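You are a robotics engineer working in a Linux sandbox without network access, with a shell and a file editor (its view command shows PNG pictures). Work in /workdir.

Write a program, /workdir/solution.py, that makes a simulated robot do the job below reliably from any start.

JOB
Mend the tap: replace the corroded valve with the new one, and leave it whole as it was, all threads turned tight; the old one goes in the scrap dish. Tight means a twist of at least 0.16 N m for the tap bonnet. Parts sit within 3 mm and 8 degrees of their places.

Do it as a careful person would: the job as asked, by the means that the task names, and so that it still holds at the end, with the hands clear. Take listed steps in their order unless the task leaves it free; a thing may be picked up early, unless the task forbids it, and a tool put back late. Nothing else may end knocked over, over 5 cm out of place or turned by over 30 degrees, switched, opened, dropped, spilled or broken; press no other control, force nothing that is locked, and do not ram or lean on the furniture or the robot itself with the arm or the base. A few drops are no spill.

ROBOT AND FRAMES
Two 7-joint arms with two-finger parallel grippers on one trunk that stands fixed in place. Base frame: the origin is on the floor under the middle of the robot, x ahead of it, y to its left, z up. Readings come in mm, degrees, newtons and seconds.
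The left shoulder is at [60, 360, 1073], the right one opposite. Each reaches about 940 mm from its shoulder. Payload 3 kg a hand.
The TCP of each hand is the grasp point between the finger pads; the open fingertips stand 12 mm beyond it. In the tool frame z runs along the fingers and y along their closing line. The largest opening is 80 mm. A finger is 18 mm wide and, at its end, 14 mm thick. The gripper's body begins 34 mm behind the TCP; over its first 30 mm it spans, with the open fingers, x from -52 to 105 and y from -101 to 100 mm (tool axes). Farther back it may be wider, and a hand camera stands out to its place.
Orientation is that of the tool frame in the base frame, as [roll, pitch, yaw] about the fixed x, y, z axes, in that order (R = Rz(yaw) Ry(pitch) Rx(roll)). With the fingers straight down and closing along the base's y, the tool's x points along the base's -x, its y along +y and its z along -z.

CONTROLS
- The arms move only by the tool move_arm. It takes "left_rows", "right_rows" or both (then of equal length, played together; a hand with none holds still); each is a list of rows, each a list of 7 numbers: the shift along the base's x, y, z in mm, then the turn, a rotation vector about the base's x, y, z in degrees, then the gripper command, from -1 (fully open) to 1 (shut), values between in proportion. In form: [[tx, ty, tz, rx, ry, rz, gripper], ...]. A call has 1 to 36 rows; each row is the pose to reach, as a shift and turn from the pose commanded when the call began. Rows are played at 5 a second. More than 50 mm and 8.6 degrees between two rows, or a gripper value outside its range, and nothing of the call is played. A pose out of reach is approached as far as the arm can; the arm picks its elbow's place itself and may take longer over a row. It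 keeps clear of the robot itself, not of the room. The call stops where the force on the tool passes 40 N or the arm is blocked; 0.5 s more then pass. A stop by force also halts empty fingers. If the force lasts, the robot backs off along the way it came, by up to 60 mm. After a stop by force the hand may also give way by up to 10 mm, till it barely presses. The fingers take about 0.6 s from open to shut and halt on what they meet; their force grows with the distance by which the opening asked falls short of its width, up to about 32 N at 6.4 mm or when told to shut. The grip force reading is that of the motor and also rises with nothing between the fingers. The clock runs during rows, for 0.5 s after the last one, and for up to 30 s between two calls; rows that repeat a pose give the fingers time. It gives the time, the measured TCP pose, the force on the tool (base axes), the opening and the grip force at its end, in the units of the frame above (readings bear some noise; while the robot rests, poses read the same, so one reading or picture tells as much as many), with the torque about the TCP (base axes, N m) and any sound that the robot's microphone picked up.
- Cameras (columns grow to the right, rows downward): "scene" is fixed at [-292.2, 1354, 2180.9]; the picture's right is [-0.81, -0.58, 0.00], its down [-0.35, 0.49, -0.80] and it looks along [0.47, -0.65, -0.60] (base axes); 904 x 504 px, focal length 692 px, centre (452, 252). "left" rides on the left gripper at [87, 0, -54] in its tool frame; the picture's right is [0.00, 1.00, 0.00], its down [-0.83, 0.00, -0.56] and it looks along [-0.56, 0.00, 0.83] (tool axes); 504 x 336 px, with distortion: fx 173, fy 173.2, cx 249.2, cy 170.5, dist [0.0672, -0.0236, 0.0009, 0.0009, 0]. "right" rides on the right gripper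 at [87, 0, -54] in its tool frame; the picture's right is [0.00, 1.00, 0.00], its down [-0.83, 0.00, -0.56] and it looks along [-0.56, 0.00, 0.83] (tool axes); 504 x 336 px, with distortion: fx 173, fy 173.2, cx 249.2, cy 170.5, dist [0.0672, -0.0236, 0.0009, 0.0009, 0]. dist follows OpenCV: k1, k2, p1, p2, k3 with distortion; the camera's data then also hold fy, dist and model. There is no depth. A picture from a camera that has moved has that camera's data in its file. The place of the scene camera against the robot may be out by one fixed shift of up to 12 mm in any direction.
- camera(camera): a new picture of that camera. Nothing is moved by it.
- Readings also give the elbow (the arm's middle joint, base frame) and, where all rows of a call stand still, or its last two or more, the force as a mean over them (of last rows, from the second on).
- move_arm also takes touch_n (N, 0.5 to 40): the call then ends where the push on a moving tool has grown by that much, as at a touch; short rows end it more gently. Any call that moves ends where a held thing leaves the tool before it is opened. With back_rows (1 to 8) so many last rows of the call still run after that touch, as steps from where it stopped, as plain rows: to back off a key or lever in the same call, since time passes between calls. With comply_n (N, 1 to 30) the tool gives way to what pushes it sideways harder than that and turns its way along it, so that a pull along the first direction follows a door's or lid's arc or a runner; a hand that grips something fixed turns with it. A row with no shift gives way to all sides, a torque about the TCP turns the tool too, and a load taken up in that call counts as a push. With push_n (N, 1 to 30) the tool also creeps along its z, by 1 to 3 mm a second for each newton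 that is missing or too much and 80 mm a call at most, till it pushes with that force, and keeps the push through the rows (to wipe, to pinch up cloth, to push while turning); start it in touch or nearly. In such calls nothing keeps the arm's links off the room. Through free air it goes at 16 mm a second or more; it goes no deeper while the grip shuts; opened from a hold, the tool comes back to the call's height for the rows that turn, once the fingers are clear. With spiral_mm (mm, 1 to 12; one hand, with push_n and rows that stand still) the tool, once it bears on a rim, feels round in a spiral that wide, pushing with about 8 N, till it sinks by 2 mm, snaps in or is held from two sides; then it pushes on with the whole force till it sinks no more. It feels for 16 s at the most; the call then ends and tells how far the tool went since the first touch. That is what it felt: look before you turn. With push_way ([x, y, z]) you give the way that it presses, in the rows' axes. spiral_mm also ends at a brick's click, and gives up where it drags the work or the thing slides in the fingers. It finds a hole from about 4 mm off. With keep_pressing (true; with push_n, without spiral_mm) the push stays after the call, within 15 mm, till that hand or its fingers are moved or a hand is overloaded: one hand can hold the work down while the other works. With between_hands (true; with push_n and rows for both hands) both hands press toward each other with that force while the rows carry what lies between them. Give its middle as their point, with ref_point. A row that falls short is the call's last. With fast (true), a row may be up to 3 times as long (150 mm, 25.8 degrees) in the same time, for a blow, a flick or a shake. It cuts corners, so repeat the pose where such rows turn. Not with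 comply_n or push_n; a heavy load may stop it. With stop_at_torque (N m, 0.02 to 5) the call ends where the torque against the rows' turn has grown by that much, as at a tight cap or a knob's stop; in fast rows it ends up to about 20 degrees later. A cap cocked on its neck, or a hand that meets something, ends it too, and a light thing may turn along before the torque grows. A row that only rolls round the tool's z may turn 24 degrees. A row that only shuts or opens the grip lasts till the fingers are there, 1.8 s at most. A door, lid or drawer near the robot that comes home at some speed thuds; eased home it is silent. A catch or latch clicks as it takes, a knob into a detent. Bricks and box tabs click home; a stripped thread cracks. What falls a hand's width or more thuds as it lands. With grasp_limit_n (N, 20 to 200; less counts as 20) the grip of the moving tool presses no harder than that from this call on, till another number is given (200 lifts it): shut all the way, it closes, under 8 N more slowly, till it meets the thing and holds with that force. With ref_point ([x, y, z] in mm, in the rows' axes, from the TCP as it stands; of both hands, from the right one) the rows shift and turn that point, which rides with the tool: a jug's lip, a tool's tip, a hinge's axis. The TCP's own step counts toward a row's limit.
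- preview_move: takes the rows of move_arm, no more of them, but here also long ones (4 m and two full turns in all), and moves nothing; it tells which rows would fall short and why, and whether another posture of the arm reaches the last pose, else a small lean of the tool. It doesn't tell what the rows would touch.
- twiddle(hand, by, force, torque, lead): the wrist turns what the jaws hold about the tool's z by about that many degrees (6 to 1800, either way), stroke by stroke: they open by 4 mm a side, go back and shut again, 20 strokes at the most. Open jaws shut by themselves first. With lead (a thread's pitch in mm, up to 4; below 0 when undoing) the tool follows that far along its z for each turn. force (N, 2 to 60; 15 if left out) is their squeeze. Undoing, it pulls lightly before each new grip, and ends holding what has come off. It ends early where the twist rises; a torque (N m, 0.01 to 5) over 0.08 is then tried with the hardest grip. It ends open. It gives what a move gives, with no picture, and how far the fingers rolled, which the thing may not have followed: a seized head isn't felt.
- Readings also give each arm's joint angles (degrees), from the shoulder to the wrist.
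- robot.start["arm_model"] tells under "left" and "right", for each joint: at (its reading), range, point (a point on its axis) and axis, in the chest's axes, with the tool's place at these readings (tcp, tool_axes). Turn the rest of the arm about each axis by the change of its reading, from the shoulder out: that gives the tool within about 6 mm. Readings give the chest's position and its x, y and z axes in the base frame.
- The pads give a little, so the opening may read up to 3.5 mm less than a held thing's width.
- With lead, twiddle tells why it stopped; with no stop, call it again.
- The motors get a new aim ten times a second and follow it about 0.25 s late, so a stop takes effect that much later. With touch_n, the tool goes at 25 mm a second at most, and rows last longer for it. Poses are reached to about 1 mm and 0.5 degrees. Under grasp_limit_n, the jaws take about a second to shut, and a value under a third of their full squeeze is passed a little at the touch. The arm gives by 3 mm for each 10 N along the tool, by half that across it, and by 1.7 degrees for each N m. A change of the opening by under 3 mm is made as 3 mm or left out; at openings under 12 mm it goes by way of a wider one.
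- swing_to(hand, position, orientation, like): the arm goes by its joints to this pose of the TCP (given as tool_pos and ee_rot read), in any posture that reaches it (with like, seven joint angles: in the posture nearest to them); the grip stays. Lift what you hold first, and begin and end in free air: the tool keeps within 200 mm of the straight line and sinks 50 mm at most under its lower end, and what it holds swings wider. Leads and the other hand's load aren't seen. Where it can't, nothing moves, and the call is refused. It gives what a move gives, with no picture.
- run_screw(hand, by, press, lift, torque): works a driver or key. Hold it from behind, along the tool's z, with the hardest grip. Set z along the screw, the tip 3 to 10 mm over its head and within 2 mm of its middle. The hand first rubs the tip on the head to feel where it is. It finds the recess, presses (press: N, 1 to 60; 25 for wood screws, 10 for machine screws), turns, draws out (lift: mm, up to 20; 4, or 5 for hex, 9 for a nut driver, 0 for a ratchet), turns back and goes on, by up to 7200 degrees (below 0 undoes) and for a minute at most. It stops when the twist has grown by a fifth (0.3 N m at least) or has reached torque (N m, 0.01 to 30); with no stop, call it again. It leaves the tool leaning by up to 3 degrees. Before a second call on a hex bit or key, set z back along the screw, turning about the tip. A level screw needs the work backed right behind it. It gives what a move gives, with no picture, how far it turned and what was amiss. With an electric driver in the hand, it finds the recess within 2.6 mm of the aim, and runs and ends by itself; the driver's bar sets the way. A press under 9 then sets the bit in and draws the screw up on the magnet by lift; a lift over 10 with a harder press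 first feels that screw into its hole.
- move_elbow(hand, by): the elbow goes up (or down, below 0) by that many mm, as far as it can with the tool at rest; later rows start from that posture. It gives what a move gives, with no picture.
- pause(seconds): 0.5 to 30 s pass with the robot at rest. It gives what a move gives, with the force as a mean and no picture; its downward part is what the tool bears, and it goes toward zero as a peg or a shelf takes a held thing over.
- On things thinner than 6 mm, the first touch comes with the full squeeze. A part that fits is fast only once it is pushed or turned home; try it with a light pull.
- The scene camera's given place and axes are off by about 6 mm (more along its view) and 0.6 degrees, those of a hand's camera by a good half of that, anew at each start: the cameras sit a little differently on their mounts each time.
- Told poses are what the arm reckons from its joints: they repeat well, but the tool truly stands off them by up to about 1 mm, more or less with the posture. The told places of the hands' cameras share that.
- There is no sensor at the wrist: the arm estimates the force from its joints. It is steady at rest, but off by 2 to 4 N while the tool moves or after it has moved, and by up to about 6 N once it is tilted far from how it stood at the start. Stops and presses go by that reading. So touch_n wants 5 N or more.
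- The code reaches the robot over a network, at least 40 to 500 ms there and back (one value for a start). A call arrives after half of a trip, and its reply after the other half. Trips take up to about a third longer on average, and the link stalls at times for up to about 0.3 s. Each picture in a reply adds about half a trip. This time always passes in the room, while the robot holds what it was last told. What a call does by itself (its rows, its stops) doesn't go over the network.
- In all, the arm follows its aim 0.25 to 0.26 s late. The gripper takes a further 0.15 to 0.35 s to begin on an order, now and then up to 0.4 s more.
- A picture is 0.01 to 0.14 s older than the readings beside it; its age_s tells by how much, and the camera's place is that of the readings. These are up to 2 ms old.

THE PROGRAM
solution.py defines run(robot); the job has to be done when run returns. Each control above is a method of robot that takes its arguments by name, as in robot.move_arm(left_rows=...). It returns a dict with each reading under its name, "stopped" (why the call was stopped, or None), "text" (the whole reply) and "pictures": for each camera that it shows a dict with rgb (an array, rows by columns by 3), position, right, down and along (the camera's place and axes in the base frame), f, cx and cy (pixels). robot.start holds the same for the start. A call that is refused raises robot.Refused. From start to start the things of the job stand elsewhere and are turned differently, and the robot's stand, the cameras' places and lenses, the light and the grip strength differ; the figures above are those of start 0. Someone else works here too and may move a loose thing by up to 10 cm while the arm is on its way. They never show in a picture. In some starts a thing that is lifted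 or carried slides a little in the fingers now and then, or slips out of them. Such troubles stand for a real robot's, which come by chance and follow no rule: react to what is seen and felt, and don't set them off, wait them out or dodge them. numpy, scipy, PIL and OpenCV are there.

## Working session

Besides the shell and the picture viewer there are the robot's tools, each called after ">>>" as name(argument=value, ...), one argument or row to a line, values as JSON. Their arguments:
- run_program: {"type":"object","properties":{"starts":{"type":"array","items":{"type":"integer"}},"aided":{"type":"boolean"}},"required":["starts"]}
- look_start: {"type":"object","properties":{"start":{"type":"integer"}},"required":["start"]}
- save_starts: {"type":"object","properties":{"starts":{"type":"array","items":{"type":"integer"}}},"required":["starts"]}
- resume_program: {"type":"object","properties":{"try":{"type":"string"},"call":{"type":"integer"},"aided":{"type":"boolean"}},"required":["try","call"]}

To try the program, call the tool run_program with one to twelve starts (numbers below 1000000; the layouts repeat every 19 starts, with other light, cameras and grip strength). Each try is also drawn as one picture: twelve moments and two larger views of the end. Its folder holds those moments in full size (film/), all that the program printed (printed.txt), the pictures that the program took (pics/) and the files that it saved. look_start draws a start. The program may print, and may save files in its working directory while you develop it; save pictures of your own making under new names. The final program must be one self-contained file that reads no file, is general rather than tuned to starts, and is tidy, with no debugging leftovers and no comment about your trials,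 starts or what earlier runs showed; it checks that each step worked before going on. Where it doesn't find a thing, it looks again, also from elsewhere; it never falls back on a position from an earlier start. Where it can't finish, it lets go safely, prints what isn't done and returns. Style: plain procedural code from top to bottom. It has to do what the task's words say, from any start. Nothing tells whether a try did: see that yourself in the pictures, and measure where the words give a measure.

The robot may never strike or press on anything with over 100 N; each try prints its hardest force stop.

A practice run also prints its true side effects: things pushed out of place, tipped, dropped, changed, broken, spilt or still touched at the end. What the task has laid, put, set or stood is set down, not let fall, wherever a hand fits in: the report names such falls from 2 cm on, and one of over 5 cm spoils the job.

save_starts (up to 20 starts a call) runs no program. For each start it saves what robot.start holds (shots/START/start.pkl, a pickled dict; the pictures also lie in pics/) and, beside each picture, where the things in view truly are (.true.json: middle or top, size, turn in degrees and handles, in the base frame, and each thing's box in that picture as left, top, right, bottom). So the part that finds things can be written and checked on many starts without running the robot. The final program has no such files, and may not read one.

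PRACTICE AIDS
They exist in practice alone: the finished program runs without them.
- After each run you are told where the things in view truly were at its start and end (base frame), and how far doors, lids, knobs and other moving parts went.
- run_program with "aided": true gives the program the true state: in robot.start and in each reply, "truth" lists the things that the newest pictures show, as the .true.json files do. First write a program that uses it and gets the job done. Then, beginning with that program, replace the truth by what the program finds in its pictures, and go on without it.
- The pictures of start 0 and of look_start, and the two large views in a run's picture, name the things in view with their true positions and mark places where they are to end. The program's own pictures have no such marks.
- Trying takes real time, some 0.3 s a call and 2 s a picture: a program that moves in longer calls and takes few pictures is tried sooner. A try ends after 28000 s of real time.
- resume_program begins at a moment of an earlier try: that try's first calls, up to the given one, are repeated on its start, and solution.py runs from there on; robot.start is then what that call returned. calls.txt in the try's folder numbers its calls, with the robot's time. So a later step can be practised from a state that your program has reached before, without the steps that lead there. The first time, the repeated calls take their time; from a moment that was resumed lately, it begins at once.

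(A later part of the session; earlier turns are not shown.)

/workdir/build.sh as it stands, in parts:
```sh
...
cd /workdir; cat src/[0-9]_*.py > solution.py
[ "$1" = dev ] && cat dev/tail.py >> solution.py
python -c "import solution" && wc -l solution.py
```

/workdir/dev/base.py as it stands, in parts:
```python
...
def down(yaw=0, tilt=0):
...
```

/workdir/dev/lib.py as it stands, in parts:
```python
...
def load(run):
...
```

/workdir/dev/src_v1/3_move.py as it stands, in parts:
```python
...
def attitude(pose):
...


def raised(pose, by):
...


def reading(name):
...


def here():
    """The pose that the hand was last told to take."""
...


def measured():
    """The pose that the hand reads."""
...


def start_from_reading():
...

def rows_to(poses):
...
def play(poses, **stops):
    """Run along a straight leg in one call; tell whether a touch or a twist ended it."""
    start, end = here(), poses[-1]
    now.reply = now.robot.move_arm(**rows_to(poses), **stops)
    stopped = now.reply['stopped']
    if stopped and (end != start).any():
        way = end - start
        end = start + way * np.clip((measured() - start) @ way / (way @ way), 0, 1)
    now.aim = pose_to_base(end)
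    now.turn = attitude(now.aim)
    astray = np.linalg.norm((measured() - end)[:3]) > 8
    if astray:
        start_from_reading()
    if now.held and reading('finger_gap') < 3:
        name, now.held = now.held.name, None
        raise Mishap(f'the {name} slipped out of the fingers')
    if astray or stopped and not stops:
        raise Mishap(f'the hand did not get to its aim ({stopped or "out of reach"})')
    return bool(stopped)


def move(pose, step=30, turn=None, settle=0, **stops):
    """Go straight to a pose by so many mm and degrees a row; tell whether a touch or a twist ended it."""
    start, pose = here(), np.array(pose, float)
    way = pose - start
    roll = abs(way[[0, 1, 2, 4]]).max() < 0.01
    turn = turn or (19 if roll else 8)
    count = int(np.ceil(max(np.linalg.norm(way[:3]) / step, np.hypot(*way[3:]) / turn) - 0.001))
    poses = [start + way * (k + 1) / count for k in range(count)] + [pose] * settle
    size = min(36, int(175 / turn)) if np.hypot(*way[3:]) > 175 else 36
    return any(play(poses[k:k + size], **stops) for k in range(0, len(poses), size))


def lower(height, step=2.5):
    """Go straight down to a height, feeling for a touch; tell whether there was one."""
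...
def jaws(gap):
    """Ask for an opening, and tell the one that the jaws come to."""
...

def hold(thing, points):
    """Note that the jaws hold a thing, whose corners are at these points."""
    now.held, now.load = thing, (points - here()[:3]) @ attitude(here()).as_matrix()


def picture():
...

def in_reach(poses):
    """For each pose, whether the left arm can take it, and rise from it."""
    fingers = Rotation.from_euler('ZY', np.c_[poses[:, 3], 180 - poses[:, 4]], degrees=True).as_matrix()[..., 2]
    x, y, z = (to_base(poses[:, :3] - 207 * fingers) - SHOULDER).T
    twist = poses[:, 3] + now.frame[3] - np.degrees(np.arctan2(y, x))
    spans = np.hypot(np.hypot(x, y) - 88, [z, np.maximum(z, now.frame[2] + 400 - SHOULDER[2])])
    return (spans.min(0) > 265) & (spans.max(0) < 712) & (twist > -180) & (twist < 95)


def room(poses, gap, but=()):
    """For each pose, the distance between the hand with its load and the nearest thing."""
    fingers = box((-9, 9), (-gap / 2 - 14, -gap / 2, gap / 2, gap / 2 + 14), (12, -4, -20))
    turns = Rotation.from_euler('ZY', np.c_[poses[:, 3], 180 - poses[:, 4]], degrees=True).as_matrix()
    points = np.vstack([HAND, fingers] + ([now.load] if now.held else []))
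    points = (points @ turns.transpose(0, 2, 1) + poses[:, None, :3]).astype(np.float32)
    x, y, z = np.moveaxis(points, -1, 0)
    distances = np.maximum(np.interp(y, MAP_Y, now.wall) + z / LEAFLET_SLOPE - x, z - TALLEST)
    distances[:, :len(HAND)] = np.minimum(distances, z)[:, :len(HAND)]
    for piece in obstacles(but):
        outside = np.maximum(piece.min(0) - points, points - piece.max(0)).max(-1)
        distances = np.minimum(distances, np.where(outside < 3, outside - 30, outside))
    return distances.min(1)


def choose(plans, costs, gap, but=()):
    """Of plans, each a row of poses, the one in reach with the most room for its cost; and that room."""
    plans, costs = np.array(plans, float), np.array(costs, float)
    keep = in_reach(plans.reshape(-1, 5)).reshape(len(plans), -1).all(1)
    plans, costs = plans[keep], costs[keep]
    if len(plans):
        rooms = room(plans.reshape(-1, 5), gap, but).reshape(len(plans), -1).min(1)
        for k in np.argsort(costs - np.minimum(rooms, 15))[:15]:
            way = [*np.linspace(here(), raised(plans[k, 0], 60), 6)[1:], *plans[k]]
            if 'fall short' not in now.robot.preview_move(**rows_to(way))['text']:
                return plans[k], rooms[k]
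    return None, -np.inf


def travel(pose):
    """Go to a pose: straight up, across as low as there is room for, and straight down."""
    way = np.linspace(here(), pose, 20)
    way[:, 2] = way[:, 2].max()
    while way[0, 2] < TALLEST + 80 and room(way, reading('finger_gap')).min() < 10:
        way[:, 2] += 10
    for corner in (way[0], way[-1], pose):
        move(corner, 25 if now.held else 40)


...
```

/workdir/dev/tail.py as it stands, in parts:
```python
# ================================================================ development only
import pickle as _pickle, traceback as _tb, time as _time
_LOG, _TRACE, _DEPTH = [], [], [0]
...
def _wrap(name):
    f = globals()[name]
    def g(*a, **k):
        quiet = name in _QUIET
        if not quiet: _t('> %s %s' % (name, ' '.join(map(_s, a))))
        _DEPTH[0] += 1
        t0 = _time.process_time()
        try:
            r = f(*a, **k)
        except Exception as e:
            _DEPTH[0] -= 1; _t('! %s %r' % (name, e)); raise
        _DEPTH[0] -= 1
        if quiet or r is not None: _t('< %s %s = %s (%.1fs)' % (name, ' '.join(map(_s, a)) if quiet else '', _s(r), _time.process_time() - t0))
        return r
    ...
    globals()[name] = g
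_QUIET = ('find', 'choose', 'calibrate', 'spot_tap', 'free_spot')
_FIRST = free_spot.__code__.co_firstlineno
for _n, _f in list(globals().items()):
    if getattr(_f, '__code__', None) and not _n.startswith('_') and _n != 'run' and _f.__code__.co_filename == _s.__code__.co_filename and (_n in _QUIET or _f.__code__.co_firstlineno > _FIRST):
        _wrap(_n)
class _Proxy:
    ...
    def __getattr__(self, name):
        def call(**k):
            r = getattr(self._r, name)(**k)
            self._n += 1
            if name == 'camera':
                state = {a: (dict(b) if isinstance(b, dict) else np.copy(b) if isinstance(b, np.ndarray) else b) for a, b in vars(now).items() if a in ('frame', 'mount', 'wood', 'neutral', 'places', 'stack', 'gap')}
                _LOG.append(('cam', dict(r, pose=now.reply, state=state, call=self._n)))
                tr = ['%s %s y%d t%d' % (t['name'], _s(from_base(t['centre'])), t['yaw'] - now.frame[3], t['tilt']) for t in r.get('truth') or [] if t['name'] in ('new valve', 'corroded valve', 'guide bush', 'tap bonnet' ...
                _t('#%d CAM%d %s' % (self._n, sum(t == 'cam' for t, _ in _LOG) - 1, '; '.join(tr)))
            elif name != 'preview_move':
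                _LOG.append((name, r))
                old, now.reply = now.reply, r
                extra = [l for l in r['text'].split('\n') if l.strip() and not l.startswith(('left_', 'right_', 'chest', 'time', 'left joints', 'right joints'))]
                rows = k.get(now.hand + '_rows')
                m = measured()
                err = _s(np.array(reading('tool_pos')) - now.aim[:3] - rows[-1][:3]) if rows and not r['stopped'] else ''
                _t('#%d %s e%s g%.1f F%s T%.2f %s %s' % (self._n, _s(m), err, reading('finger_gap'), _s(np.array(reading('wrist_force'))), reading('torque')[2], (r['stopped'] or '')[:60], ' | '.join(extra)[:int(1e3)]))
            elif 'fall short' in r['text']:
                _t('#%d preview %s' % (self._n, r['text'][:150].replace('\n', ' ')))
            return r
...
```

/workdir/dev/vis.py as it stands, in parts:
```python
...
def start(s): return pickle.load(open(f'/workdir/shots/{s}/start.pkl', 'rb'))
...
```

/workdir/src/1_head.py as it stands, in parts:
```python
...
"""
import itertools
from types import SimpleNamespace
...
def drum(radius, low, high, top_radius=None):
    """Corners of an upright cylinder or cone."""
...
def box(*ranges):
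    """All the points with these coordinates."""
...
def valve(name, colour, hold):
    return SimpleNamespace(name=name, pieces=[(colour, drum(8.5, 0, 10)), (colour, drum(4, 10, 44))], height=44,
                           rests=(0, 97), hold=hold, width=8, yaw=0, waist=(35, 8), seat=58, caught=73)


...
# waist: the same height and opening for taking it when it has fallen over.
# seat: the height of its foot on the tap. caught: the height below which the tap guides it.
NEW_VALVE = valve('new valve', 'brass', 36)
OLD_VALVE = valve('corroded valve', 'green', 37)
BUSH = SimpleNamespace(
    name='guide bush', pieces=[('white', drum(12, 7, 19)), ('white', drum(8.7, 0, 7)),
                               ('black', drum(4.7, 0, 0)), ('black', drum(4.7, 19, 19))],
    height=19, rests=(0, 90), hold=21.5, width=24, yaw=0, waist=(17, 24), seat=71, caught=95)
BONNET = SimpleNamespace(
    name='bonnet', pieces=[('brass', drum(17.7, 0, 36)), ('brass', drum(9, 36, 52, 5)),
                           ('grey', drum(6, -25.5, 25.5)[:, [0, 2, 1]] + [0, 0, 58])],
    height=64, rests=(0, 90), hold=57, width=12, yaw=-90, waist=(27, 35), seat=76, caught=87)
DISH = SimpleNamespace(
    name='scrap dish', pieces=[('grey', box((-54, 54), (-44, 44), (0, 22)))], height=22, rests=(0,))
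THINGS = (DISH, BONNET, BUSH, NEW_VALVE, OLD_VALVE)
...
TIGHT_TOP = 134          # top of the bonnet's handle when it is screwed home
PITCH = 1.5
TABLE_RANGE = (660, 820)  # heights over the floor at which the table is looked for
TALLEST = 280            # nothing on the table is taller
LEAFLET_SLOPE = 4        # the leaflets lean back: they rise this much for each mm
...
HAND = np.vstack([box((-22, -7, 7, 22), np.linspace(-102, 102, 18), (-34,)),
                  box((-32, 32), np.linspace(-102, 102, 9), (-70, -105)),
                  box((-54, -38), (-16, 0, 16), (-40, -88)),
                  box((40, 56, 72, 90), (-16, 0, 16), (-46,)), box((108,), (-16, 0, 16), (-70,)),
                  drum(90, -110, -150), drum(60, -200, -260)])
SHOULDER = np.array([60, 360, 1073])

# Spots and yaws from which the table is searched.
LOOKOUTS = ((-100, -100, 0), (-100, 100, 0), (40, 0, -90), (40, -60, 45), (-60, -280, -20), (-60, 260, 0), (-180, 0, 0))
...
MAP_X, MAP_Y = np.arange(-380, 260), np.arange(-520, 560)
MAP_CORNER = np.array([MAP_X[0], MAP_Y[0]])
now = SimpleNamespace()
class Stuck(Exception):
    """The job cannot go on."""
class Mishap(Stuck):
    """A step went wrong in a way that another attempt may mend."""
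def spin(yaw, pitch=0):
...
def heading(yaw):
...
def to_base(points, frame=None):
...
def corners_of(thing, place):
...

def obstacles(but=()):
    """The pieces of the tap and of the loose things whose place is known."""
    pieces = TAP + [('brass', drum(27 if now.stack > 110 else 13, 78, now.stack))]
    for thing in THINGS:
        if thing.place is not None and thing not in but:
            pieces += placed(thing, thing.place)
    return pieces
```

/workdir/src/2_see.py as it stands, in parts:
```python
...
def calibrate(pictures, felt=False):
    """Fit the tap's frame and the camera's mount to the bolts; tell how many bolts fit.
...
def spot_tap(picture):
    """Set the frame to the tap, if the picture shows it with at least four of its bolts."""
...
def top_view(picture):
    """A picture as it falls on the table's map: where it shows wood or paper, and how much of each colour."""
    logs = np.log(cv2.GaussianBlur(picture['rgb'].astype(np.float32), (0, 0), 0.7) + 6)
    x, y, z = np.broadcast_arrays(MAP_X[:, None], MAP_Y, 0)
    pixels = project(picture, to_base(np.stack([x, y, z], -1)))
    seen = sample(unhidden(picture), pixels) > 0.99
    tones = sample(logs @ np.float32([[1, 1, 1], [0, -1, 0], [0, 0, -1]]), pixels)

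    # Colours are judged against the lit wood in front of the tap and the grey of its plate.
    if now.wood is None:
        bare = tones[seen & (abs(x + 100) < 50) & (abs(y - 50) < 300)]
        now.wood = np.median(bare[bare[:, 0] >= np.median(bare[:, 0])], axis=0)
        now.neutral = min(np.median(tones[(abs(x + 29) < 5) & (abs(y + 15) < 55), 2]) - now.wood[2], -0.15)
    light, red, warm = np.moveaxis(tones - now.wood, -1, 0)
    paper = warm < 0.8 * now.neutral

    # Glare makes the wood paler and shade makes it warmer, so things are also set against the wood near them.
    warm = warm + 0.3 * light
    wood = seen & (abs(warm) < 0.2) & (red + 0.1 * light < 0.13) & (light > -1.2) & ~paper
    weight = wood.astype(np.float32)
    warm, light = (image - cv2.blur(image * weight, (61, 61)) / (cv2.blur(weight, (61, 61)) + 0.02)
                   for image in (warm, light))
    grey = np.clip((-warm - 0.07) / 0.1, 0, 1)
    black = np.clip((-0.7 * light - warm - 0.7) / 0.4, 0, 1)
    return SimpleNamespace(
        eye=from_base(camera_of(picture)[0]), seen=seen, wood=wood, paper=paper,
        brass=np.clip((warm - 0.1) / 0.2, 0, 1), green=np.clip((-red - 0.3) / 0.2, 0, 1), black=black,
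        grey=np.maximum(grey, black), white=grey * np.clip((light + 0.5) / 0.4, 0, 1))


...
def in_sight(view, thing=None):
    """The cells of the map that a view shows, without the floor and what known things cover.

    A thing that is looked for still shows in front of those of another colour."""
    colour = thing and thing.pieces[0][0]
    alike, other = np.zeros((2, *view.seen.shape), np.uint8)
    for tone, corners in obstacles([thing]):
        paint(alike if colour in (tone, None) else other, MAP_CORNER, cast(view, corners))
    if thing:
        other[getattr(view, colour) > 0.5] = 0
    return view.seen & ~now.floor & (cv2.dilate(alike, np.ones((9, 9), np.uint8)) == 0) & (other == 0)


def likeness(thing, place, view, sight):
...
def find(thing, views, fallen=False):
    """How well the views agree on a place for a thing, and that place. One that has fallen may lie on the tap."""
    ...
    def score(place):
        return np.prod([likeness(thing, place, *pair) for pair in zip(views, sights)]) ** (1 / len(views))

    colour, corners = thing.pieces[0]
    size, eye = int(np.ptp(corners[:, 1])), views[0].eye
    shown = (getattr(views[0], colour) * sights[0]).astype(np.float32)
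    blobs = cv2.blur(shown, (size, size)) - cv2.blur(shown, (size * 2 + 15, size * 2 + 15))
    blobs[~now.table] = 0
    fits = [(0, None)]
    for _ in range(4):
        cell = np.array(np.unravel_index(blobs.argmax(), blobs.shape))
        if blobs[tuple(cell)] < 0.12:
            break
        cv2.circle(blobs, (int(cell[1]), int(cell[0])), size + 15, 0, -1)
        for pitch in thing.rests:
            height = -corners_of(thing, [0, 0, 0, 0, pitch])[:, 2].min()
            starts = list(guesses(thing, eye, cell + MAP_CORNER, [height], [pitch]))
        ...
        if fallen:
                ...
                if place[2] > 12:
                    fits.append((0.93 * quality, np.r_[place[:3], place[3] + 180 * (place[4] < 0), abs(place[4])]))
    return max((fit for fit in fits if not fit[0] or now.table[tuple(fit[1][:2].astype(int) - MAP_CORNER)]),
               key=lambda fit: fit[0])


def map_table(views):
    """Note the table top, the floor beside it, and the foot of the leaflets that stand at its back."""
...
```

View /workdir/pics/a.png

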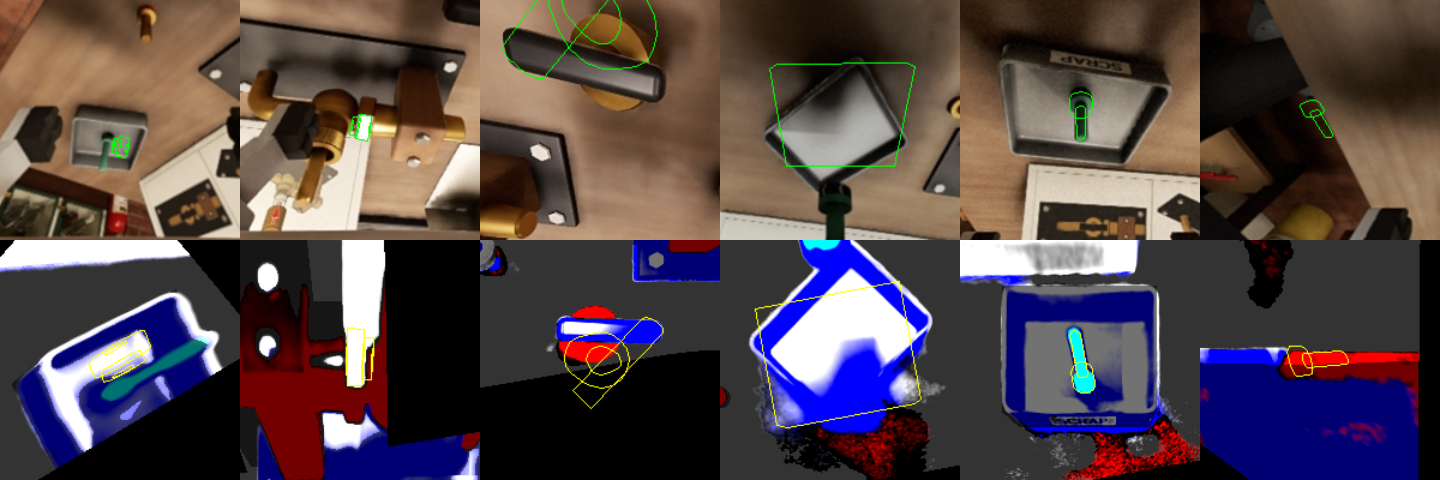

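```bash
cd /workdir && python - <<'EOF'
s=open('src/2_see.py').read()
s=s.replace("    warm = warm + 0.3 * light\n","    warm = warm + 0.3 * np.maximum(light, -1.2)\n")
s=s.replace("""green=np.clip((-red - 0.3) / 0.2, 0, 1), black=black,
        grey=np.maximum(grey, black), white=grey * np.clip((light + 0.5) / 0.4, 0, 1))""","""green=np.clip((-red - 0.3) / 0.2, 0, 1), grey=grey,
        black=black, dark=np.maximum(grey, black), white=grey * np.clip((light + 0.5) / 0.4, 0, 1))""")
s=s.replace("""    if thing:
        other[getattr(view, colour) > 0.5] = 0
""","""    if thing:
        other[getattr(view, colour) > 0.5] = 0
    if thing is BUSH:
        alike[MAP_X[:, None] > now.wall] = 1
""")
s=s.replace("""    return max((fit for fit in fits if not fit[0] or now.table[tuple(fit[1][:2].astype(int) - MAP_CORNER)]),
               key=lambda fit: fit[0])""","""    fits = [fit for fit in fits if fit[0] and now.table[tuple(fit[1][:2].astype(int) - MAP_CORNER)]]
    return max(fits, key=lambda fit: fit[0] - np.linalg.norm(fit[1][:2] - eye[:2]) / 1500, default=(0, None))""")
s=s.replace("    fits = [(0, None)]\n","    fits = []\n")
open('src/2_see.py','w').write(s)
h=open('src/1_head.py').read()
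h=h.replace("('grey', drum(6, -25.5, 25.5)","('dark', drum(6, -25.5, 25.5)")
h=h.replace("SHOULDER =","FINGERTIPS = 12          # how far they stand beyond the TCP\nSHOULDER =")
open('src/1_head.py','w').write(h)

m=open('src/3_move.py').read()
m=m.replace('''    if now.held and reading('finger_gap') < 3:
        name, now.held = now.held.name, None
        raise Mishap(f'the {name} slipped out of the fingers')
''','''    if now.held and (reading('finger_gap') < 3 or 'left the tool' in (stopped or '')):
        thing, now.held = now.held, None
        thing.fell_at = here()[:2]
        raise Mishap(f'the {thing.name} slipped out of the fingers')
''')
m=m.replace('''def hold(thing, points):
    """Note that the jaws hold a thing, whose corners are at these points."""
    now.held, now.load = thing, (points - here()[:3]) @ attitude(here()).as_matrix()
''','''def hold(thing, place, swing=0):
    """Note that the jaws hold a thing at this place, and by how much the hand should tilt to set it down."""
    now.load = (corners_of(thing, place) - here()[:3]) @ attitude(here()).as_matrix()
    now.held, now.level, thing.place = thing, here()[4] + swing, None
''')
a=m.index("def room("); b=m.index("def choose(")
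m=m[:a]+'''def room(poses, gap, but=()):
    """For each pose, the distance between the hand with its load and the nearest thing; below 0 it may touch."""
    fingers = box((-9, 0, 9), (-gap / 2 - 14, -gap / 2, gap / 2, gap / 2 + 14), (FINGERTIPS, -4, -20))
    points = np.vstack([HAND, fingers] + ([now.load] if now.held else []))
    points = (points @ attitudes(poses).transpose(0, 2, 1) + poses[:, None, :3]).astype(np.float32)
    x, y, z = np.moveaxis(points, -1, 0)
    solid = np.where(np.arange(z.shape[1]) < len(HAND), z, np.inf)
    for _, corners in obstacles(but):
        middle, half = (corners.max(0) + corners.min(0)) / 2, np.maximum(np.ptp(corners, axis=0) / 2, [8, 8, 0])
        solid = np.minimum(solid, (abs(points - middle) - half).max(-1))
    leaflets = np.maximum(np.interp(y, MAP_Y, now.wall) + z / LEAFLET_SLOPE - x, z - TALLEST)
    return np.min([leaflets, solid, 5 * solid - 12], axis=(0, 2))


'''+m[b:]
m=m.replace('''    fingers = Rotation.from_euler('ZY', np.c_[poses[:, 3], 180 - poses[:, 4]], degrees=True).as_matrix()[..., 2]
    x, y, z = (to_base(poses[:, :3] - 207 * fingers) - SHOULDER).T''','''    x, y, z = (to_base(poses[:, :3] - 207 * attitudes(poses)[..., 2]) - SHOULDER).T''')
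m=m.replace('''def in_reach(poses):''','''def attitudes(poses):
    return Rotation.from_euler('ZY', np.c_[poses[:, 3], 180 - poses[:, 4]], degrees=True).as_matrix()


def in_reach(poses):''')
a=m.index("def travel(")
m=m[:a]+'''def travel(pose, settle=0):
    """Go to a pose: straight up, across as low as there is room for, and straight down."""
    way = np.linspace(here(), pose, 25)
    way[:, 2] = way[:, 2].max()
    if abs(way[0] - way[-1]).max() > 3:
        while way[0, 2] < TALLEST + 80 and room(way, reading('finger_gap')).min() < 12:
            way[:, 2] += 10
        move(way[0])
        move(way[-1])
    move(pose, settle=settle)


def free_spot(thing):
    """A spot on the table, near the tap and far from other things, at which the hand can turn over a thing."""
    spots = box(range(-220, 61, 20), range(-340, 341, 20))
    cells = tuple((spots - MAP_CORNER).astype(int).T)
    inland = now.inland[cells] * now.table[cells]
    spots, inland = spots[inland > 45], inland[inland > 45]
    costs = np.linalg.norm(spots, axis=1) / 40 + np.maximum(80 - inland, 0) / 10
    for other in THINGS:
        if other is not thing and other.place is not None:
            costs += np.maximum(190 - np.linalg.norm(spots - other.place[:2], axis=1), 0) / 20
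    plans = [[[*spot, thing.hold, yaw, 0] for yaw in (-90, -60, -30, 0)] for spot in spots]
    plan, spare = choose(plans, costs, 70, [thing])
    if spare < 0:
        raise Stuck(f'there is no free spot for the {thing.name}')
    return plan[0, :2]
'''
m=m.replace("def move(pose, step=30, turn=None, settle=0, **stops):","def move(pose, step=None, turn=None, settle=0, **stops):")
m=m.replace("    turn = turn or (19 if roll else 8)\n","    step, turn = step or (25 if now.held else 40), turn or (19 if roll else 8)\n")
open('src/3_move.py','w').write(m)
EOF
cat > src/4_job.py <<'EOF'


# ---------------------------------------------------------------- finding

def look_over(xy, height, yaw):
    """Take a view of a spot from about this height and yaw; None if the hand can't get there."""
    options = box((0, 40, 80, 120), (0, 40, 80, 160), (0, -30, 30, -60, 60), (0, 20))
    plans = [[[*xy - back * heading(yaw + aside), height + up, yaw + aside, tilt]] for back, up, aside, tilt in options]
    plan, spare = choose(plans, abs(options) @ [0.04, 0.04, 0.08, 0.1], now.gap)
    if spare < 0:
        return None
    travel(plan[0], settle=2)
    return top_view(picture())


def notice_moves(view, but):
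    """Follow the other things that someone has moved."""
    for thing in THINGS:
        if thing is not but and thing.place is not None:
            quality, place = find(thing, [view])
            if quality > 0.75 and 30 < np.linalg.norm(place[:2] - thing.place[:2]) < 130:
                thing.place[:2] = place[:2]


def locate(thing):
    """Look at a thing where it should be, or else search the table, until views from two sides agree on its place."""
    if not now.held:
        jaws(80)
    fallen = thing.fell_at is not None
    lookouts = [(*thing.fell_at, yaw) for yaw in (0, -90, 60)] if fallen else []
    lookouts += LOOKOUTS
    sides, views, enough = itertools.cycle((15, -55, 60, -20, -100)), [], 0.75 if thing is DISH else 0.55
    for _ in range(30):
        guess, thing.place = thing.place, None
        if guess is not None:
            view = look_over(guess[:2], 150 if thing is DISH else guess[2] + thing.height / 2 + 75, next(sides))
        elif lookouts:
            x, y, yaw = lookouts.pop(0)
            view = look_over(np.array([x, y]), 190, yaw)
        else:
            break
        quality, place = find(thing, [view], fallen) if view else (0, None)
        if quality < enough:
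            views = []
            continue
        thing.place = place
        notice_moves(view, thing)
        if views:
            quality, place = find(thing, [view, views[-1]], fallen)
            if quality > enough:
                thing.place = place
                return place
        if guess is not None:
            views.append(view)
    raise Stuck(f'the {thing.name} is not to be found')


def feel_top(highest, lowest, gap=0):
    """The height at which the fingertips meet what is on the tap, or None if they meet nothing."""
    travel([0, 0, highest + FINGERTIPS + 5, 0, 0])
    jaws(gap)
    touched = lower(lowest + FINGERTIPS)
    top = measured()[2] - FINGERTIPS
    move(raised(here(), 8))
    return top if touched else None


def over_seat(thing):
    """How far a part stands over its seat on the tap, or None if it isn't there."""
    top = thing.seat + thing.height
    felt = feel_top(top + (12 if thing is BONNET else 22), top - 4, 14 if thing is BUSH else 0)
    return None if felt is None else felt - top


def find_tap():
    """Set the frame to the tap, by pictures and then by a touch on its handle; give the pictures."""
    move(raised(here(), max(1080 - here()[2], 0)))
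    taken, stands = now.robot.start['pictures']['left'], list(STANDS)
    while not spot_tap(taken):
        if not stands:
            raise Stuck('the tap is not to be found')
        move([*stands.pop(0), 1080, 0, -20], settle=2)
        taken = picture()
    pictures = []
    for pose in ([-60, 0, 340, 0, -20], [0, 0, 240, 0, 0], [0, 0, 170, 45, 0], [0, 0, 170, 0, 0], [0, 0, 170, -90, 0]):
        move(pose, settle=3)
        pictures.append(picture())
        count = calibrate(pictures)
    if count < 10:
        raise Stuck('the tap is not seen well enough')
    move([0, 0, 170, -90, 0])
    jaws(0)
    if not lower(TIGHT_TOP):
        raise Stuck('the handle is not felt where it is seen')
    now.frame[2] += measured()[2] - FINGERTIPS - TIGHT_TOP
    move(raised(here(), 15))
    calibrate(pictures, felt=True)
    return pictures


def survey():
    """Find the tap, the table round it, the dish and the new valve."""
    views = [top_view(taken) for taken in find_tap()]
    map_table(views)
    for thing in (DISH, NEW_VALVE):
        quality, place = max((find(thing, [view]) for view in views), key=lambda fit: fit[0])
        thing.place = place if quality > 0.75 else locate(thing)


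# ---------------------------------------------------------------- handling

def opening_for(thing, width):
    return 70 if thing is BONNET else min(width + 22, 80)


def shut_at(pose, opening):
    """Come down to a pose with open jaws and shut them; tell the width of what they hold."""
    jaws(opening)
    if np.linalg.norm((here() - pose)[:3]) > 6:
        travel(raised(pose, 35))
        if lower(pose[2], 4) and measured()[2] > pose[2] + 3:
            raise Mishap('the fingers met something on their way down')
        pose = raised(pose, here()[2] - pose[2])
    move(pose, settle=1)
    return jaws(0) + 0.5


def grip(thing, pose, width):
    if abs(shut_at(pose, opening_for(thing, width)) - width) > 3:
        raise Mishap(f'the jaws did not close on the {thing.name}')


def centre(thing, first, last):
    """Grip a standing part from two sides in turn, which brings it onto the hand's axis."""
    grip(thing, first, 52 if thing is BONNET else thing.width)
    grip(thing, last, thing.width)


def let_go(thing):
    jaws(opening_for(thing, reading('finger_gap')))
    move(raised(here(), 30))


def pose_over(spot, ground, yaw, tilt):
    """The pose at which the held thing rests on a spot."""
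    points = now.load @ attitude([0, 0, 0, yaw, tilt]).as_matrix().T
    return [*spot - points[:, :2].mean(0), ground - points[:, 2].min(), yaw, tilt]


def set_down(pose):
    """Carry the held thing to a pose, lower it until it rests, and let go."""
    thing = now.held
    travel(raised(pose, 30))
    middle = attitude(pose).apply(now.load.mean(0))[:2] + pose[:2]
    if not lower(pose[2] - 12) or measured()[2] > pose[2] + 13:
        raise Mishap(f'the {thing.name} did not come to rest where it should')
    thing.place = np.array([*middle, thing.height / 2, pose[3] + 90, 0])
    let_go(thing)


def put_aside(yaw):
    """Set the held thing on a free spot of the table, with the hand at about this yaw."""
    thing, spot, yaws = now.held, free_spot(now.held), np.arange(-180, 91, 15)
    plan, spare = choose([[pose_over(spot, 0, other, now.level)] for other in yaws], abs(yaws - yaw) / 15, 50)
    if spare < -20:
        raise Stuck(f'the {thing.name} cannot be set down')
    set_down(plan[0])


def grasps(thing):
    """The ways to take a thing as it lies: height along its axis, width, yaw, and the change of tilt that rights it."""
    yaw, pitch = thing.place[3:]
    if pitch < 25:
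        yaws = (yaw + 90, yaw - 90) if thing is BONNET else range(0, 360, 15)
        return [(thing.hold + up, thing.width, other, 0) for up in (0, 4) for other in yaws]
    if pitch > 155:
        return [(0, thing.width, other, swing) for other in range(0, 360, 30) for swing in (-90, 90)]
    return [(*thing.waist, yaw, pitch), (*thing.waist, yaw + 180, -pitch),
            (thing.height / 2, thing.height, yaw + 90, 0), (thing.height / 2, thing.height, yaw - 90, 0)]


def pick_up(thing):
    """Take a thing from where there is most room for the hand, if it can be so as to stand it up."""
    axis = spin(*thing.place[3:]).apply([0, 0, 1])
    ground = max(corners_of(thing, thing.place)[:, 2].min(), 0)
    limits = -41 - thing.waist[0] / 3, 28 + thing.waist[0] / 3
    choices = []
    for (along, width, yaw, swing), tilt in itertools.product(grasps(thing), (0, 10, -10, 20, -20, 33, -33, -45)):
        x, y, z = thing.place[:3] + axis * (along - thing.height / 2)
        tips = FINGERTIPS * np.cos(np.radians(tilt)) + 9 * abs(np.sin(np.radians(tilt)))
        pose = [x, y, max(z, ground + tips + 1), (yaw + 225) % 360 - 225, tilt]
        done = np.clip(tilt + swing, *limits) - tilt
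        if thing is OLD_VALVE or abs(swing - done) > 25 or not swing and thing.place[4] >= 25:
            done, cost = 0, 8 + abs(tilt) / 10 + 4 * (width == thing.height)
        else:
            cost = abs(swing - done) / 5 if swing else abs(tilt) / 10
        choices.append((pose, width, done, cost + abs(pose[3] + 20) / 60 + along / 8))
    best = -np.inf, None, None
    for width in {choice[1] for choice in choices}:
        alike = [choice for choice in choices if choice[1] == width]
        k, merit, spare = choose([[choice[0]] for choice in alike], [choice[3] for choice in alike], opening_for(thing, width), [thing])
        if merit > best[0]:
            best = merit, spare, alike[k]
    if best[0] == -np.inf or best[1] < -25:
        raise Stuck(f'the hand cannot get at the {thing.name}')
    pose, width, swing, _ = best[2]
    grip(thing, pose, width)
    hold(thing, thing.place, swing)


def take_from_tap(thing, yaw):
    """Take hold of a part if it is felt on the tap; tell whether it was."""
    rise = over_seat(thing) if thing.place is None else None
    if rise is not None:
        grip(thing, [0, 0, thing.seat + thing.hold + rise, yaw, 0], thing.width)
        hold(thing, [0, 0, thing.seat + thing.height / 2 + rise, yaw + 90, 0])
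    return rise is not None


def fetch(thing):
    """Take a part off the table, upright and on the hand's axis; move it first if it lies badly for that."""
    for aside in (thing.yaw, -70, 60, -140) * 2:
        if now.held:
            put_aside(aside)
        place = locate(thing)
        lasts = place[3] + np.arange(-450, 360, 180) if thing is BONNET else np.arange(-180, 91, 15)
        options = box(lasts, (-90, 90))
        plans = [[[*place[:2], thing.hold, yaw, 0] for yaw in np.linspace(last + by, last, 7)] for last, by in options]
        costs = abs(options[:, 0] - thing.yaw) / 30 + abs(options.sum(1) + 45) / 90
        plan, spare = choose(plans, costs, opening_for(thing, thing.width), [thing])
        if spare > 5 and place[4] < 25 and place[2] < thing.height / 2 + 3:
            if thing is BUSH and 15 < shut_at(raised(plan[0], 5), 46) < 20:
                place[4] = 180
            else:
                centre(thing, plan[0], plan[-1])
                return hold(thing, place)
        pick_up(thing)
    raise Stuck(f'the {thing.name} cannot be taken straight')


def put_in(thing):
    """Lower the held part onto the tap, feeling round where it catches, and let go."""
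    travel([0, 0, now.stack + thing.hold + 14, thing.yaw, 0])
    for offset in [np.zeros(2)] + [1.2 * heading(thing.yaw + way) for way in (0, 180, 60, 240, 120, 300)]:
        move([*offset, *here()[2:]], settle=3)
        lower(thing.seat + thing.hold - 4, 2)
        if measured()[2] - thing.hold < thing.caught:
            return let_go(thing)
        move(raised(here(), 4))
    raise Mishap(f'the {thing.name} did not go in')


# ---------------------------------------------------------------- the job

def unscrew_bonnet():
    """Turn the bonnet by whole turns until it gives to a light pull."""
    height = TIGHT_TOP - BONNET.height + BONNET.hold
    grip(BONNET, [0, 0, height, -90, 0], BONNET.width)

    # The jaws draw the hand onto the middle of the handle, which tells where the tap's axis is.
    x = measured()[0]
    move([0, 0, height, 0, 0], settle=3)
    now.frame[:3] = to_base([x, measured()[1], 0])
    move([0, 0, height, 45, 0])
    height += PITCH * 135 / 360
    for _ in range(7):
        for _ in range(2):
            grip(BONNET, [0, 0, height, -135, 0], BONNET.width)
            move([0, 0, height, 45, 0])
            height = min(height + PITCH / 2, BONNET.seat + BONNET.hold)
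        before = measured()[2]
        if not move(raised(here(), 6), 2, touch_n=12) and measured()[2] > before + 4.5:
            return hold(BONNET, [0, 0, here()[2] - BONNET.hold + BONNET.height / 2, 135, 0])
        move([0, 0, height, 45, 0])
    raise Stuck('the bonnet does not come off')


def clear_away(thing, yaw):
    """Stand a part of the tap on the table."""
    if not now.held and not take_from_tap(thing, yaw):
        locate(thing)
        pick_up(thing)
    now.stack = OLD_VALVE.seat + OLD_VALVE.height
    put_aside(thing.yaw)


def in_dish(place):
    return (abs(spin(-DISH.place[3]).apply(place[:3] - DISH.place[:3])) < [48, 38, 22]).all()


def scrap_old_valve():
    """Set the corroded valve in the dish, and see that it is there."""
    locate(DISH)
    if not now.held and not take_from_tap(OLD_VALVE, 0):
        if in_dish(locate(OLD_VALVE)):
            return
        pick_up(OLD_VALVE)
    now.stack = min(now.stack, now.stack if NEW_VALVE.place is None else 78)
    options = box((0, -20, 20), (0, -12, 12), range(-90, 31, 15), (0, 10, 20, 30))
    plans = [[pose_over(DISH.place[:2] + spin(DISH.place[3]).apply([x, y, 0])[:2], 4, yaw, now.level + lean)]
             for x, y, yaw, lean in options]
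    plan, spare = choose(plans, abs(options - [0, 0, -20, 0]) @ [0.1, 0.15, 0.02, 0.2], 30, [DISH])
    if spare < -25:
        raise Stuck('the scrap dish is out of reach')
    set_down(plan[0])
    locate(DISH)
    if not in_dish(locate(OLD_VALVE)):
        raise Mishap('the corroded valve is not in the dish')


def fit(thing):
    """Put a part from the table onto the tap, and see that it is down on its seat."""
    rise = None if now.held or thing.place is not None else over_seat(thing)
    if rise is None:
        fetch(thing)
        put_in(thing)
        rise = over_seat(thing)
    for _ in range(3):
        if rise is None:
            thing.fell_at = np.zeros(2)
            raise Mishap(f'the {thing.name} is not on the tap')
        if rise < 1.3:
            now.stack = max(now.stack, thing.seat + thing.height)
            return
        height = thing.seat + thing.hold + rise
        centre(thing, [0, 0, height, -90 - thing.yaw, 0], [0, 0, height, thing.yaw, 0])
        let_go(thing)
        rise = over_seat(thing)
    take_from_tap(thing, thing.yaw)
    raise Mishap(f'the {thing.name} does not go down to its seat')


def screw_down_bonnet():
    """Turn the bonnet until it is tight twice at the same angle, and check that it is down."""
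    thread = (BONNET.seat + BONNET.height - TIGHT_TOP) / PITCH * 360
    yaw, turned = BONNET.yaw, 0
    for _ in range(16):
        height = BONNET.seat + BONNET.hold - PITCH * min(turned + 90, thread) / 360
        grip(BONNET, [0, 0, height, yaw, 0], BONNET.width)
        brisk = np.clip(thread - 50 - turned, 0, yaw + 135)
        met = (move([0, 0, height, yaw - brisk, 0], stop_at_torque=TWIST)
               or move([0, 0, height, -135, 0], turn=2.5, stop_at_torque=TWIST))
        stroke, turned = yaw - here()[3], turned + yaw - here()[3]
        if met and stroke < 4:
            break
        yaw = here()[3] + 180 * (here()[3] < -120)
    else:
        raise Stuck('the bonnet does not come tight')
    let_go(BONNET)
    now.stack = TIGHT_TOP
    top = feel_top(TIGHT_TOP + 8, TIGHT_TOP - 4)
    if top is None or top > TIGHT_TOP + 1.5:
        raise Stuck('the bonnet is tight but not down')


def attempt(step, *arguments):
    """Do a step; after a mishap, draw back and do it again from how things then are."""
    for tries in range(TRIES):
        try:
            if tries:
                draw_back(30)
            return step(*arguments)
        except Mishap as mishap:
            print(f'Mishap: {mishap}.')
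    raise Stuck('too many mishaps')


def draw_back(by):
    if not now.held:
        jaws(min(reading('finger_gap') + 22, 80))
    move(raised(here(), by))


def use_hand(hand):
    now.hand, now.gap, now.aim = hand, 80, np.zeros(5)
    start_from_reading()


def park_right_hand():
    use_hand('right')
    move(raised(here(), max(1100 - here()[2], 0)))
    move([380, -480, 1150, 0, 0])
    use_hand('left')


def run(robot):
    now.robot, now.reply, now.held, now.wood = robot, robot.start, None, None
    now.frame, now.mount, now.stack = np.zeros(4), np.zeros(6), TIGHT_TOP
    now.floor = np.zeros((len(MAP_X), len(MAP_Y)), bool)
    for thing in THINGS:
        thing.place = thing.fell_at = None
    steps = [('make room for the left arm', park_right_hand),
             ('find the tap, the dish and the new valve', survey),
             ('unscrew the bonnet', unscrew_bonnet),
             ('take off the bonnet', clear_away, BONNET, 45),
             ('take out the guide bush', clear_away, BUSH, 0),
             ('put the corroded valve in the dish', scrap_old_valve),
             ('put in the new valve', fit, NEW_VALVE),
             ('put back the guide bush', fit, BUSH),
             ('put on the bonnet', fit, BONNET),
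             ('screw the bonnet tight', screw_down_bonnet)]
    try:
        while steps:
            attempt(*steps[0][1:])
            steps.pop(0)
        print('The tap is mended.')
    except (Stuck, robot.Refused) as trouble:
        print(f'Stopped: {trouble}. Not done: {"; ".join(step[0] for step in steps)}.')
    with contextlib.suppress(Stuck, robot.Refused):
        if now.held:
            put_aside(now.held.yaw)
    with contextlib.suppress(Stuck, robot.Refused):
        if now.held:
            lower(0)
            let_go(now.held)
        draw_back(100)
EOF
```

```text
(no output)
```

```bash
cd /workdir && python - <<'EOF'
def sub(path,*pairs):
    t=open(path).read()
    for a,b in pairs:
        assert t.count(a)>=1,(path,a)
        t=t.replace(a,b)
    open(path,'w').write(t)
sub('src/1_head.py',("import itertools","import contextlib\nimport itertools"),
("PITCH = 1.5\n","PITCH = 1.5              # of the bonnet's thread\nTWIST = 0.45             # N m at which the bonnet counts as tight, well over the noise of the reading\nTRIES = 6                # for each step\n"),
("# Spots and yaws from","# Spots in the base frame from which the tap is looked for.\nSTANDS = ((650, 120), (430, 100), (450, 330), (650, 330), (500, -100))\n# Spots and yaws from"),
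("def obstacles(",'''def in_dish(point):
    return DISH.place is not None and (abs(spin(-DISH.place[3]).apply(point[:3] - DISH.place[:3])) < [48, 38, 22]).all()


def obstacles('''))
sub('src/2_see.py',("height = -corners_of(thing, [0, 0, 0, 0, pitch])[:, 2].min()","height = ground - corners_of(thing, [0, 0, 0, 0, pitch])[:, 2].min()"),
("        for pitch in thing.rests:\n            height","        ground = 4 if thing is not DISH and in_dish(np.r_[cell + MAP_CORNER, 0]) else 0\n        for pitch in thing.rests:\n            height"))
m=open('src/3_move.py').read()
a=m.index("def room("); b=m.index("def travel(")
m=m[:a]+'''def room(poses, gaps, but=()):
    """For each pose, the distance between the hand with its load and the nearest thing; below 0 it may touch."""
    fingers = box((-9, 0, 9), (-14, -0.1, 0.1, 14), (FINGERTIPS, -4, -20))
    points = np.tile(np.vstack([fingers, HAND] + ([now.load] if now.held else [])), (len(poses), 1, 1))
    points[:, :len(fingers), 1] += np.sign(fingers[:, 1]) * np.reshape(gaps, (-1, 1)) / 2
    points = points @ attitudes(poses).transpose(0, 2, 1) + poses[:, None, :3]
    x, y, z = np.moveaxis(points, -1, 0)
    leaflets = np.maximum(np.interp(y, MAP_Y, now.wall) + z / LEAFLET_SLOPE - x, z - TALLEST).min(1)
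    solid = z[:, len(fingers):len(fingers) + len(HAND)].min(1)
    for _, corners in obstacles(but):
        middle, half = (corners.max(0) + corners.min(0)) / 2, np.maximum(np.ptp(corners, axis=0) / 2, [8, 8, 0])
        solid = np.minimum(solid, (abs(points - middle) - half).max(-1).min(1))
    return np.min([leaflets, solid, 5 * solid - 12], axis=0)


def choose(plans, costs, gaps, but=()):
    """Of plans, each a row of poses, the number of the one in reach with the most room for its cost; and that room."""
    plans = np.array(plans, float)
    rooms = np.full(len(plans), -np.inf)
    near = np.all([in_reach(poses) for poses in plans.transpose(1, 0, 2)], axis=0)
    if near.any():
        gaps = np.broadcast_to(gaps, len(plans))[near]
        rooms[near] = np.min([room(poses, gaps, but) for poses in plans[near].transpose(1, 0, 2)], axis=0)
    for k in np.argsort(costs - np.minimum(rooms, 15))[:min(near.sum(), 20)]:
        way = [*np.linspace(here(), raised(plans[k, 0], 60), 6)[1:], *plans[k]]
        if 'fall short' not in now.robot.preview_move(**rows_to(way))['text']:
            return k, rooms[k]
    return None, -np.inf


'''+m[b:]
m=m.replace('''    plan, spare = choose(plans, costs, 70, [thing])''','''    best, spare = choose(plans, costs, 70, [thing])''').replace("    return plan[0, :2]\n","    return spots[best]\n")
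m=m.replace("def attitudes(poses):\n    return","def attitudes(poses):\n    return")
open('src/3_move.py','w').write(m)
j=open('src/4_job.py').read()
a=j.index("def in_dish("); b=j.index("def scrap_old_valve(")
j=j[:a]+j[b:]
a=j.index("    choices = []"); b=j.index("def take_from_tap(")
j=j[:a]+'''    plans, widths, swings, costs = [], [], [], []
    for (along, width, yaw, swing), tilt in itertools.product(grasps(thing), (0, 10, -10, 20, -20, 33, -33, -45)):
        x, y, z = thing.place[:3] + axis * (along - thing.height / 2)
        tips = FINGERTIPS * np.cos(np.radians(tilt)) + 9 * abs(np.sin(np.radians(tilt)))
        yaw = (yaw + 225) % 360 - 225
        done = np.clip(tilt + swing, *limits) - tilt
        rights = swing and abs(swing - done) < 25 and thing is not OLD_VALVE
        plans.append([[x, y, max(z, ground + tips + 1), yaw, tilt]])
        widths.append(width)
        swings.append(done if rights else 0)
        costs.append((abs(swing - done) / 5 if rights else 9 + abs(tilt) / 10) + abs(yaw + 20) / 60
                     + 4 * (width == thing.height) + 2 * (along > thing.hold))
    best, spare = choose(plans, np.array(costs), [opening_for(thing, width) for width in widths], [thing])
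    if spare < -25:
        raise Stuck(f'the hand cannot get at the {thing.name}')
    grip(thing, plans[best][0], widths[best])
    hold(thing, thing.place, swings[best])


'''+j[b:]
open('src/4_job.py','w').write(j)
sub('src/4_job.py',
("    plan, spare = choose(plans, abs(options) @ [0.04, 0.04, 0.08, 0.1], now.gap)","    best, spare = choose(plans, abs(options) @ [0.04, 0.04, 0.08, 0.1], now.gap)"),
("travel(plan[0], settle=2)","travel(plans[best][0], settle=2)"),
("    move(raised(here(), max(1080 - here()[2], 0)))\n    taken","    now.frame, now.mount = np.zeros(4), np.zeros(6)\n    move(raised(here(), max(1080 - here()[2], 0)))\n    taken"),
("    thing.place = np.array([*middle, thing.height / 2, pose[3] + 90, 0])","    thing.place, thing.fell_at = np.array([*middle, thing.height / 2, pose[3] + 90, 0]), None"),
('''    plan, spare = choose([[pose_over(spot, 0, other, now.level)] for other in yaws], abs(yaws - yaw) / 15, 50)''','''    plans = [[pose_over(spot, 0, other, now.level)] for other in yaws]
    best, spare = choose(plans, abs(yaws - yaw) / 15, opening_for(thing, thing.width))'''),
("    set_down(plan[0])","    set_down(plans[best][0])"),
("        plan, spare = choose(plans, costs, opening_for(thing, thing.width), [thing])","        best, spare = choose(plans, costs, opening_for(thing, thing.width), [thing])"),
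("shut_at(raised(plan[0], 5), 46)","shut_at(raised(plans[best][0], 5), 46)"),
("centre(thing, plan[0], plan[-1])","centre(thing, plans[best][0], plans[best][-1])"),
("    plan, spare = choose(plans, abs(options - [0, 0, -20, 0])","    best, spare = choose(plans, abs(options - [0, 0, -20, 0])"),
("    now.stack = min(now.stack, now.stack if NEW_VALVE.place is None else 78)\n",""),
("    now.stack = OLD_VALVE.seat + OLD_VALVE.height\n",""),
('''    rise = over_seat(thing) if thing.place is None else None
    if rise is not None:
        grip(thing, [0, 0, thing.seat + thing.hold + rise, yaw, 0], thing.width)
        hold(thing, [0, 0, thing.seat + thing.height / 2 + rise, yaw + 90, 0])
''','''    rise = over_seat(thing) if thing.place is None else None
    if rise is not None:
        grip(thing, [0, 0, thing.seat + thing.hold + rise, yaw, 0], thing.width)
        hold(thing, [0, 0, thing.seat + thing.height / 2 + rise, yaw + 90, 0])
    now.stack = thing.under
'''),
("            return hold(BONNET,","            now.stack = BONNET.under\n            return hold(BONNET,"),
("travel([0, 0, now.stack + thing.hold + 14, thing.yaw, 0])","travel([0, 0, thing.under + thing.hold + 14, thing.yaw, 0])"),
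("    for _ in range(3):\n        if rise is None:","    for slack in (1.2, 2.5, 2.5):\n        if rise is None:"),("if rise < 1.3:","if rise < slack:"),
('''        if met and stroke < 4:
            break
        yaw = here()[3] + 180 * (here()[3] < -120)
    else:
        raise Stuck('the bonnet does not come tight')
    let_go(BONNET)
    now.stack = TIGHT_TOP
    top = feel_top(TIGHT_TOP + 8, TIGHT_TOP - 4)
    if top is None or top > TIGHT_TOP + 1.5:
        raise Stuck('the bonnet is tight but not down')
''','''        yaw = here()[3] + 180 * (here()[3] < -120)
        if met and stroke < 4:
            let_go(BONNET)
            top = feel_top(now.stack, TIGHT_TOP - 4)
            if top is not None and top < TIGHT_TOP + 1.5:
                return
    raise Stuck('the bonnet does not come tight')
'''),("for _ in range(16):\n        height = BONNET.seat","for _ in range(18):\n        height = BONNET.seat"))
sub('src/1_head.py',("seat=58, caught=73)","seat=58, caught=73, under=78)"),("seat=71, caught=95)","seat=71, caught=95, under=102)"),("seat=76, caught=87)","seat=76, caught=87, under=102)"),
("# seat: the height of its foot on the tap. caught: the height below which the tap guides it.","# seat: the height of its foot on the tap. caught: the height below which the tap guides it.\n# under: the height of the tap without it."))
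sub('dev/tail.py',("('frame', 'mount', 'wood', 'neutral', 'places', 'stack', 'gap')}","('frame', 'mount', 'wood', 'neutral', 'stack', 'gap')}\n                state['places'] = {t.name: None if t.place is None else t.place.copy() for t in THINGS}"),
("_QUIET = ('find', 'choose', 'calibrate', 'spot_tap', 'free_spot')","_QUIET = ('find', 'choose', 'spot_tap', 'free_spot')\n_SKIP = ('opening_for', 'pose_over', 'grasps', 'notice_moves')"),
("and _n != 'run' and","and _n != 'run' and _n not in _SKIP and"),
("    def g(*a, **k):\n","    def g(*a, **k):\n        if name == 'find' and _sys._getframe(1).f_code.co_name == 'notice_moves': return f(*a, **k)\n"),
("import pickle as _pickle,","import sys as _sys, pickle as _pickle,"))
EOF
./build.sh dev; python -m pyflakes solution.py 2>/dev/null | head; cd dev; export OMP_NUM_THREADS=1 OPENBLAS_NUM_THREADS=1; python u5.py 020 | sed 's/np.float64//g;s/np.float32//g' | cut -c1-200
```

```text
1081 solution.py
tap bonnet 174 near 39 found 35 lying 0 q [0.51 0.74 0.9 ] err [1.1 2.2 4.3]
   false [('109', 17, (0.73), 25), ('109', 26, (0.72), 25), ('103', 5, (0.56), 327), ('103', 6, (0.47), 323), ('103', 7, (0.41), 320), ('103', 8, (0.36), 318), ('103', 14, (0.33), 136)]
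   weak [('109', 18, (0.38), 16), ('109', 21, (0.37), 16), ('109', 24, (0.36), 16), ('109', 27, (0.37), 16)]
guide bush 147 near 45 found 44 lying 1 q [0.7  0.75 0.8 ] err [1.  1.4 2.4]
   false [('108', 13, (0.73), 161), ('108', 14, (0.68), 204), ('101', 10, (0.68), 482), ('106', 16, (0.68), 508), ('103', 12, (0.67), 422), ('106', 13, (0.67), 455), ('106', 12, (0.67), 455)]
   weak [('108', 6, (0.64), 155), ('111', 33, (0.7), 0), ('105', 13, (0.71), 0), ('108', 20, (0.71), 1)]
new valve 155 near 53 found 50 lying 0 q [0.26 0.64 0.87] err [1.2 2.2 6.8]
   false [('103', 4, (0.62), 158), ('106', 9, (0.53), 191), ('103', 2, (0.53), 219), ('107', 7, (0.51), 268), ('106', 14, (0.49), 162), ('107', 2, (0.49), 369), ('103', 6, (0.48), 94)]
   weak [('103', 6, (0.48), 94), ('103', 8, (0.47), 87), ('106', 6, (0.31), 41), ('106', 15, (0.26), 6)]
corroded valve 135 near 18 found 16 lying 2 q [0.7  0.71 0.79] err [1.4 2.2 3. ]
   false [('110', 12, (0.59), 25), ('101', 11, 0, 999), ('101', 12, 0, 999), ('101', 13, 0, 999), ('101', 14, 0, 999), ('103', 11, 0, 999), ('103', 13, 0, 999)]
   weak [('106', 14, (0.83), 17), ('108', 14, (0.83), 17), ('109', 11, (0.7), 2), ('101', 7, (0.7), 1)]
scrap dish 234 near 46 found 44 lying 0 q [0.75 0.77 0.92] err [ 1.  14.1 14.9]
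   false [('102', 2, (0.64), 335), ('103', 2, (0.59), 293), ('112', 2, (0.58), 280), ('106', 21, (0.56), 188), ('104', 2, (0.55), 341), ('109', 3, (0.54), 249), ('108', 2, (0.54), 385)]
   weak [('103', 5, (0.75), 15), ('108', 14, 0, 999), ('111', 6, (0.75), 11), ('110', 6, (0.77), 11)]
```

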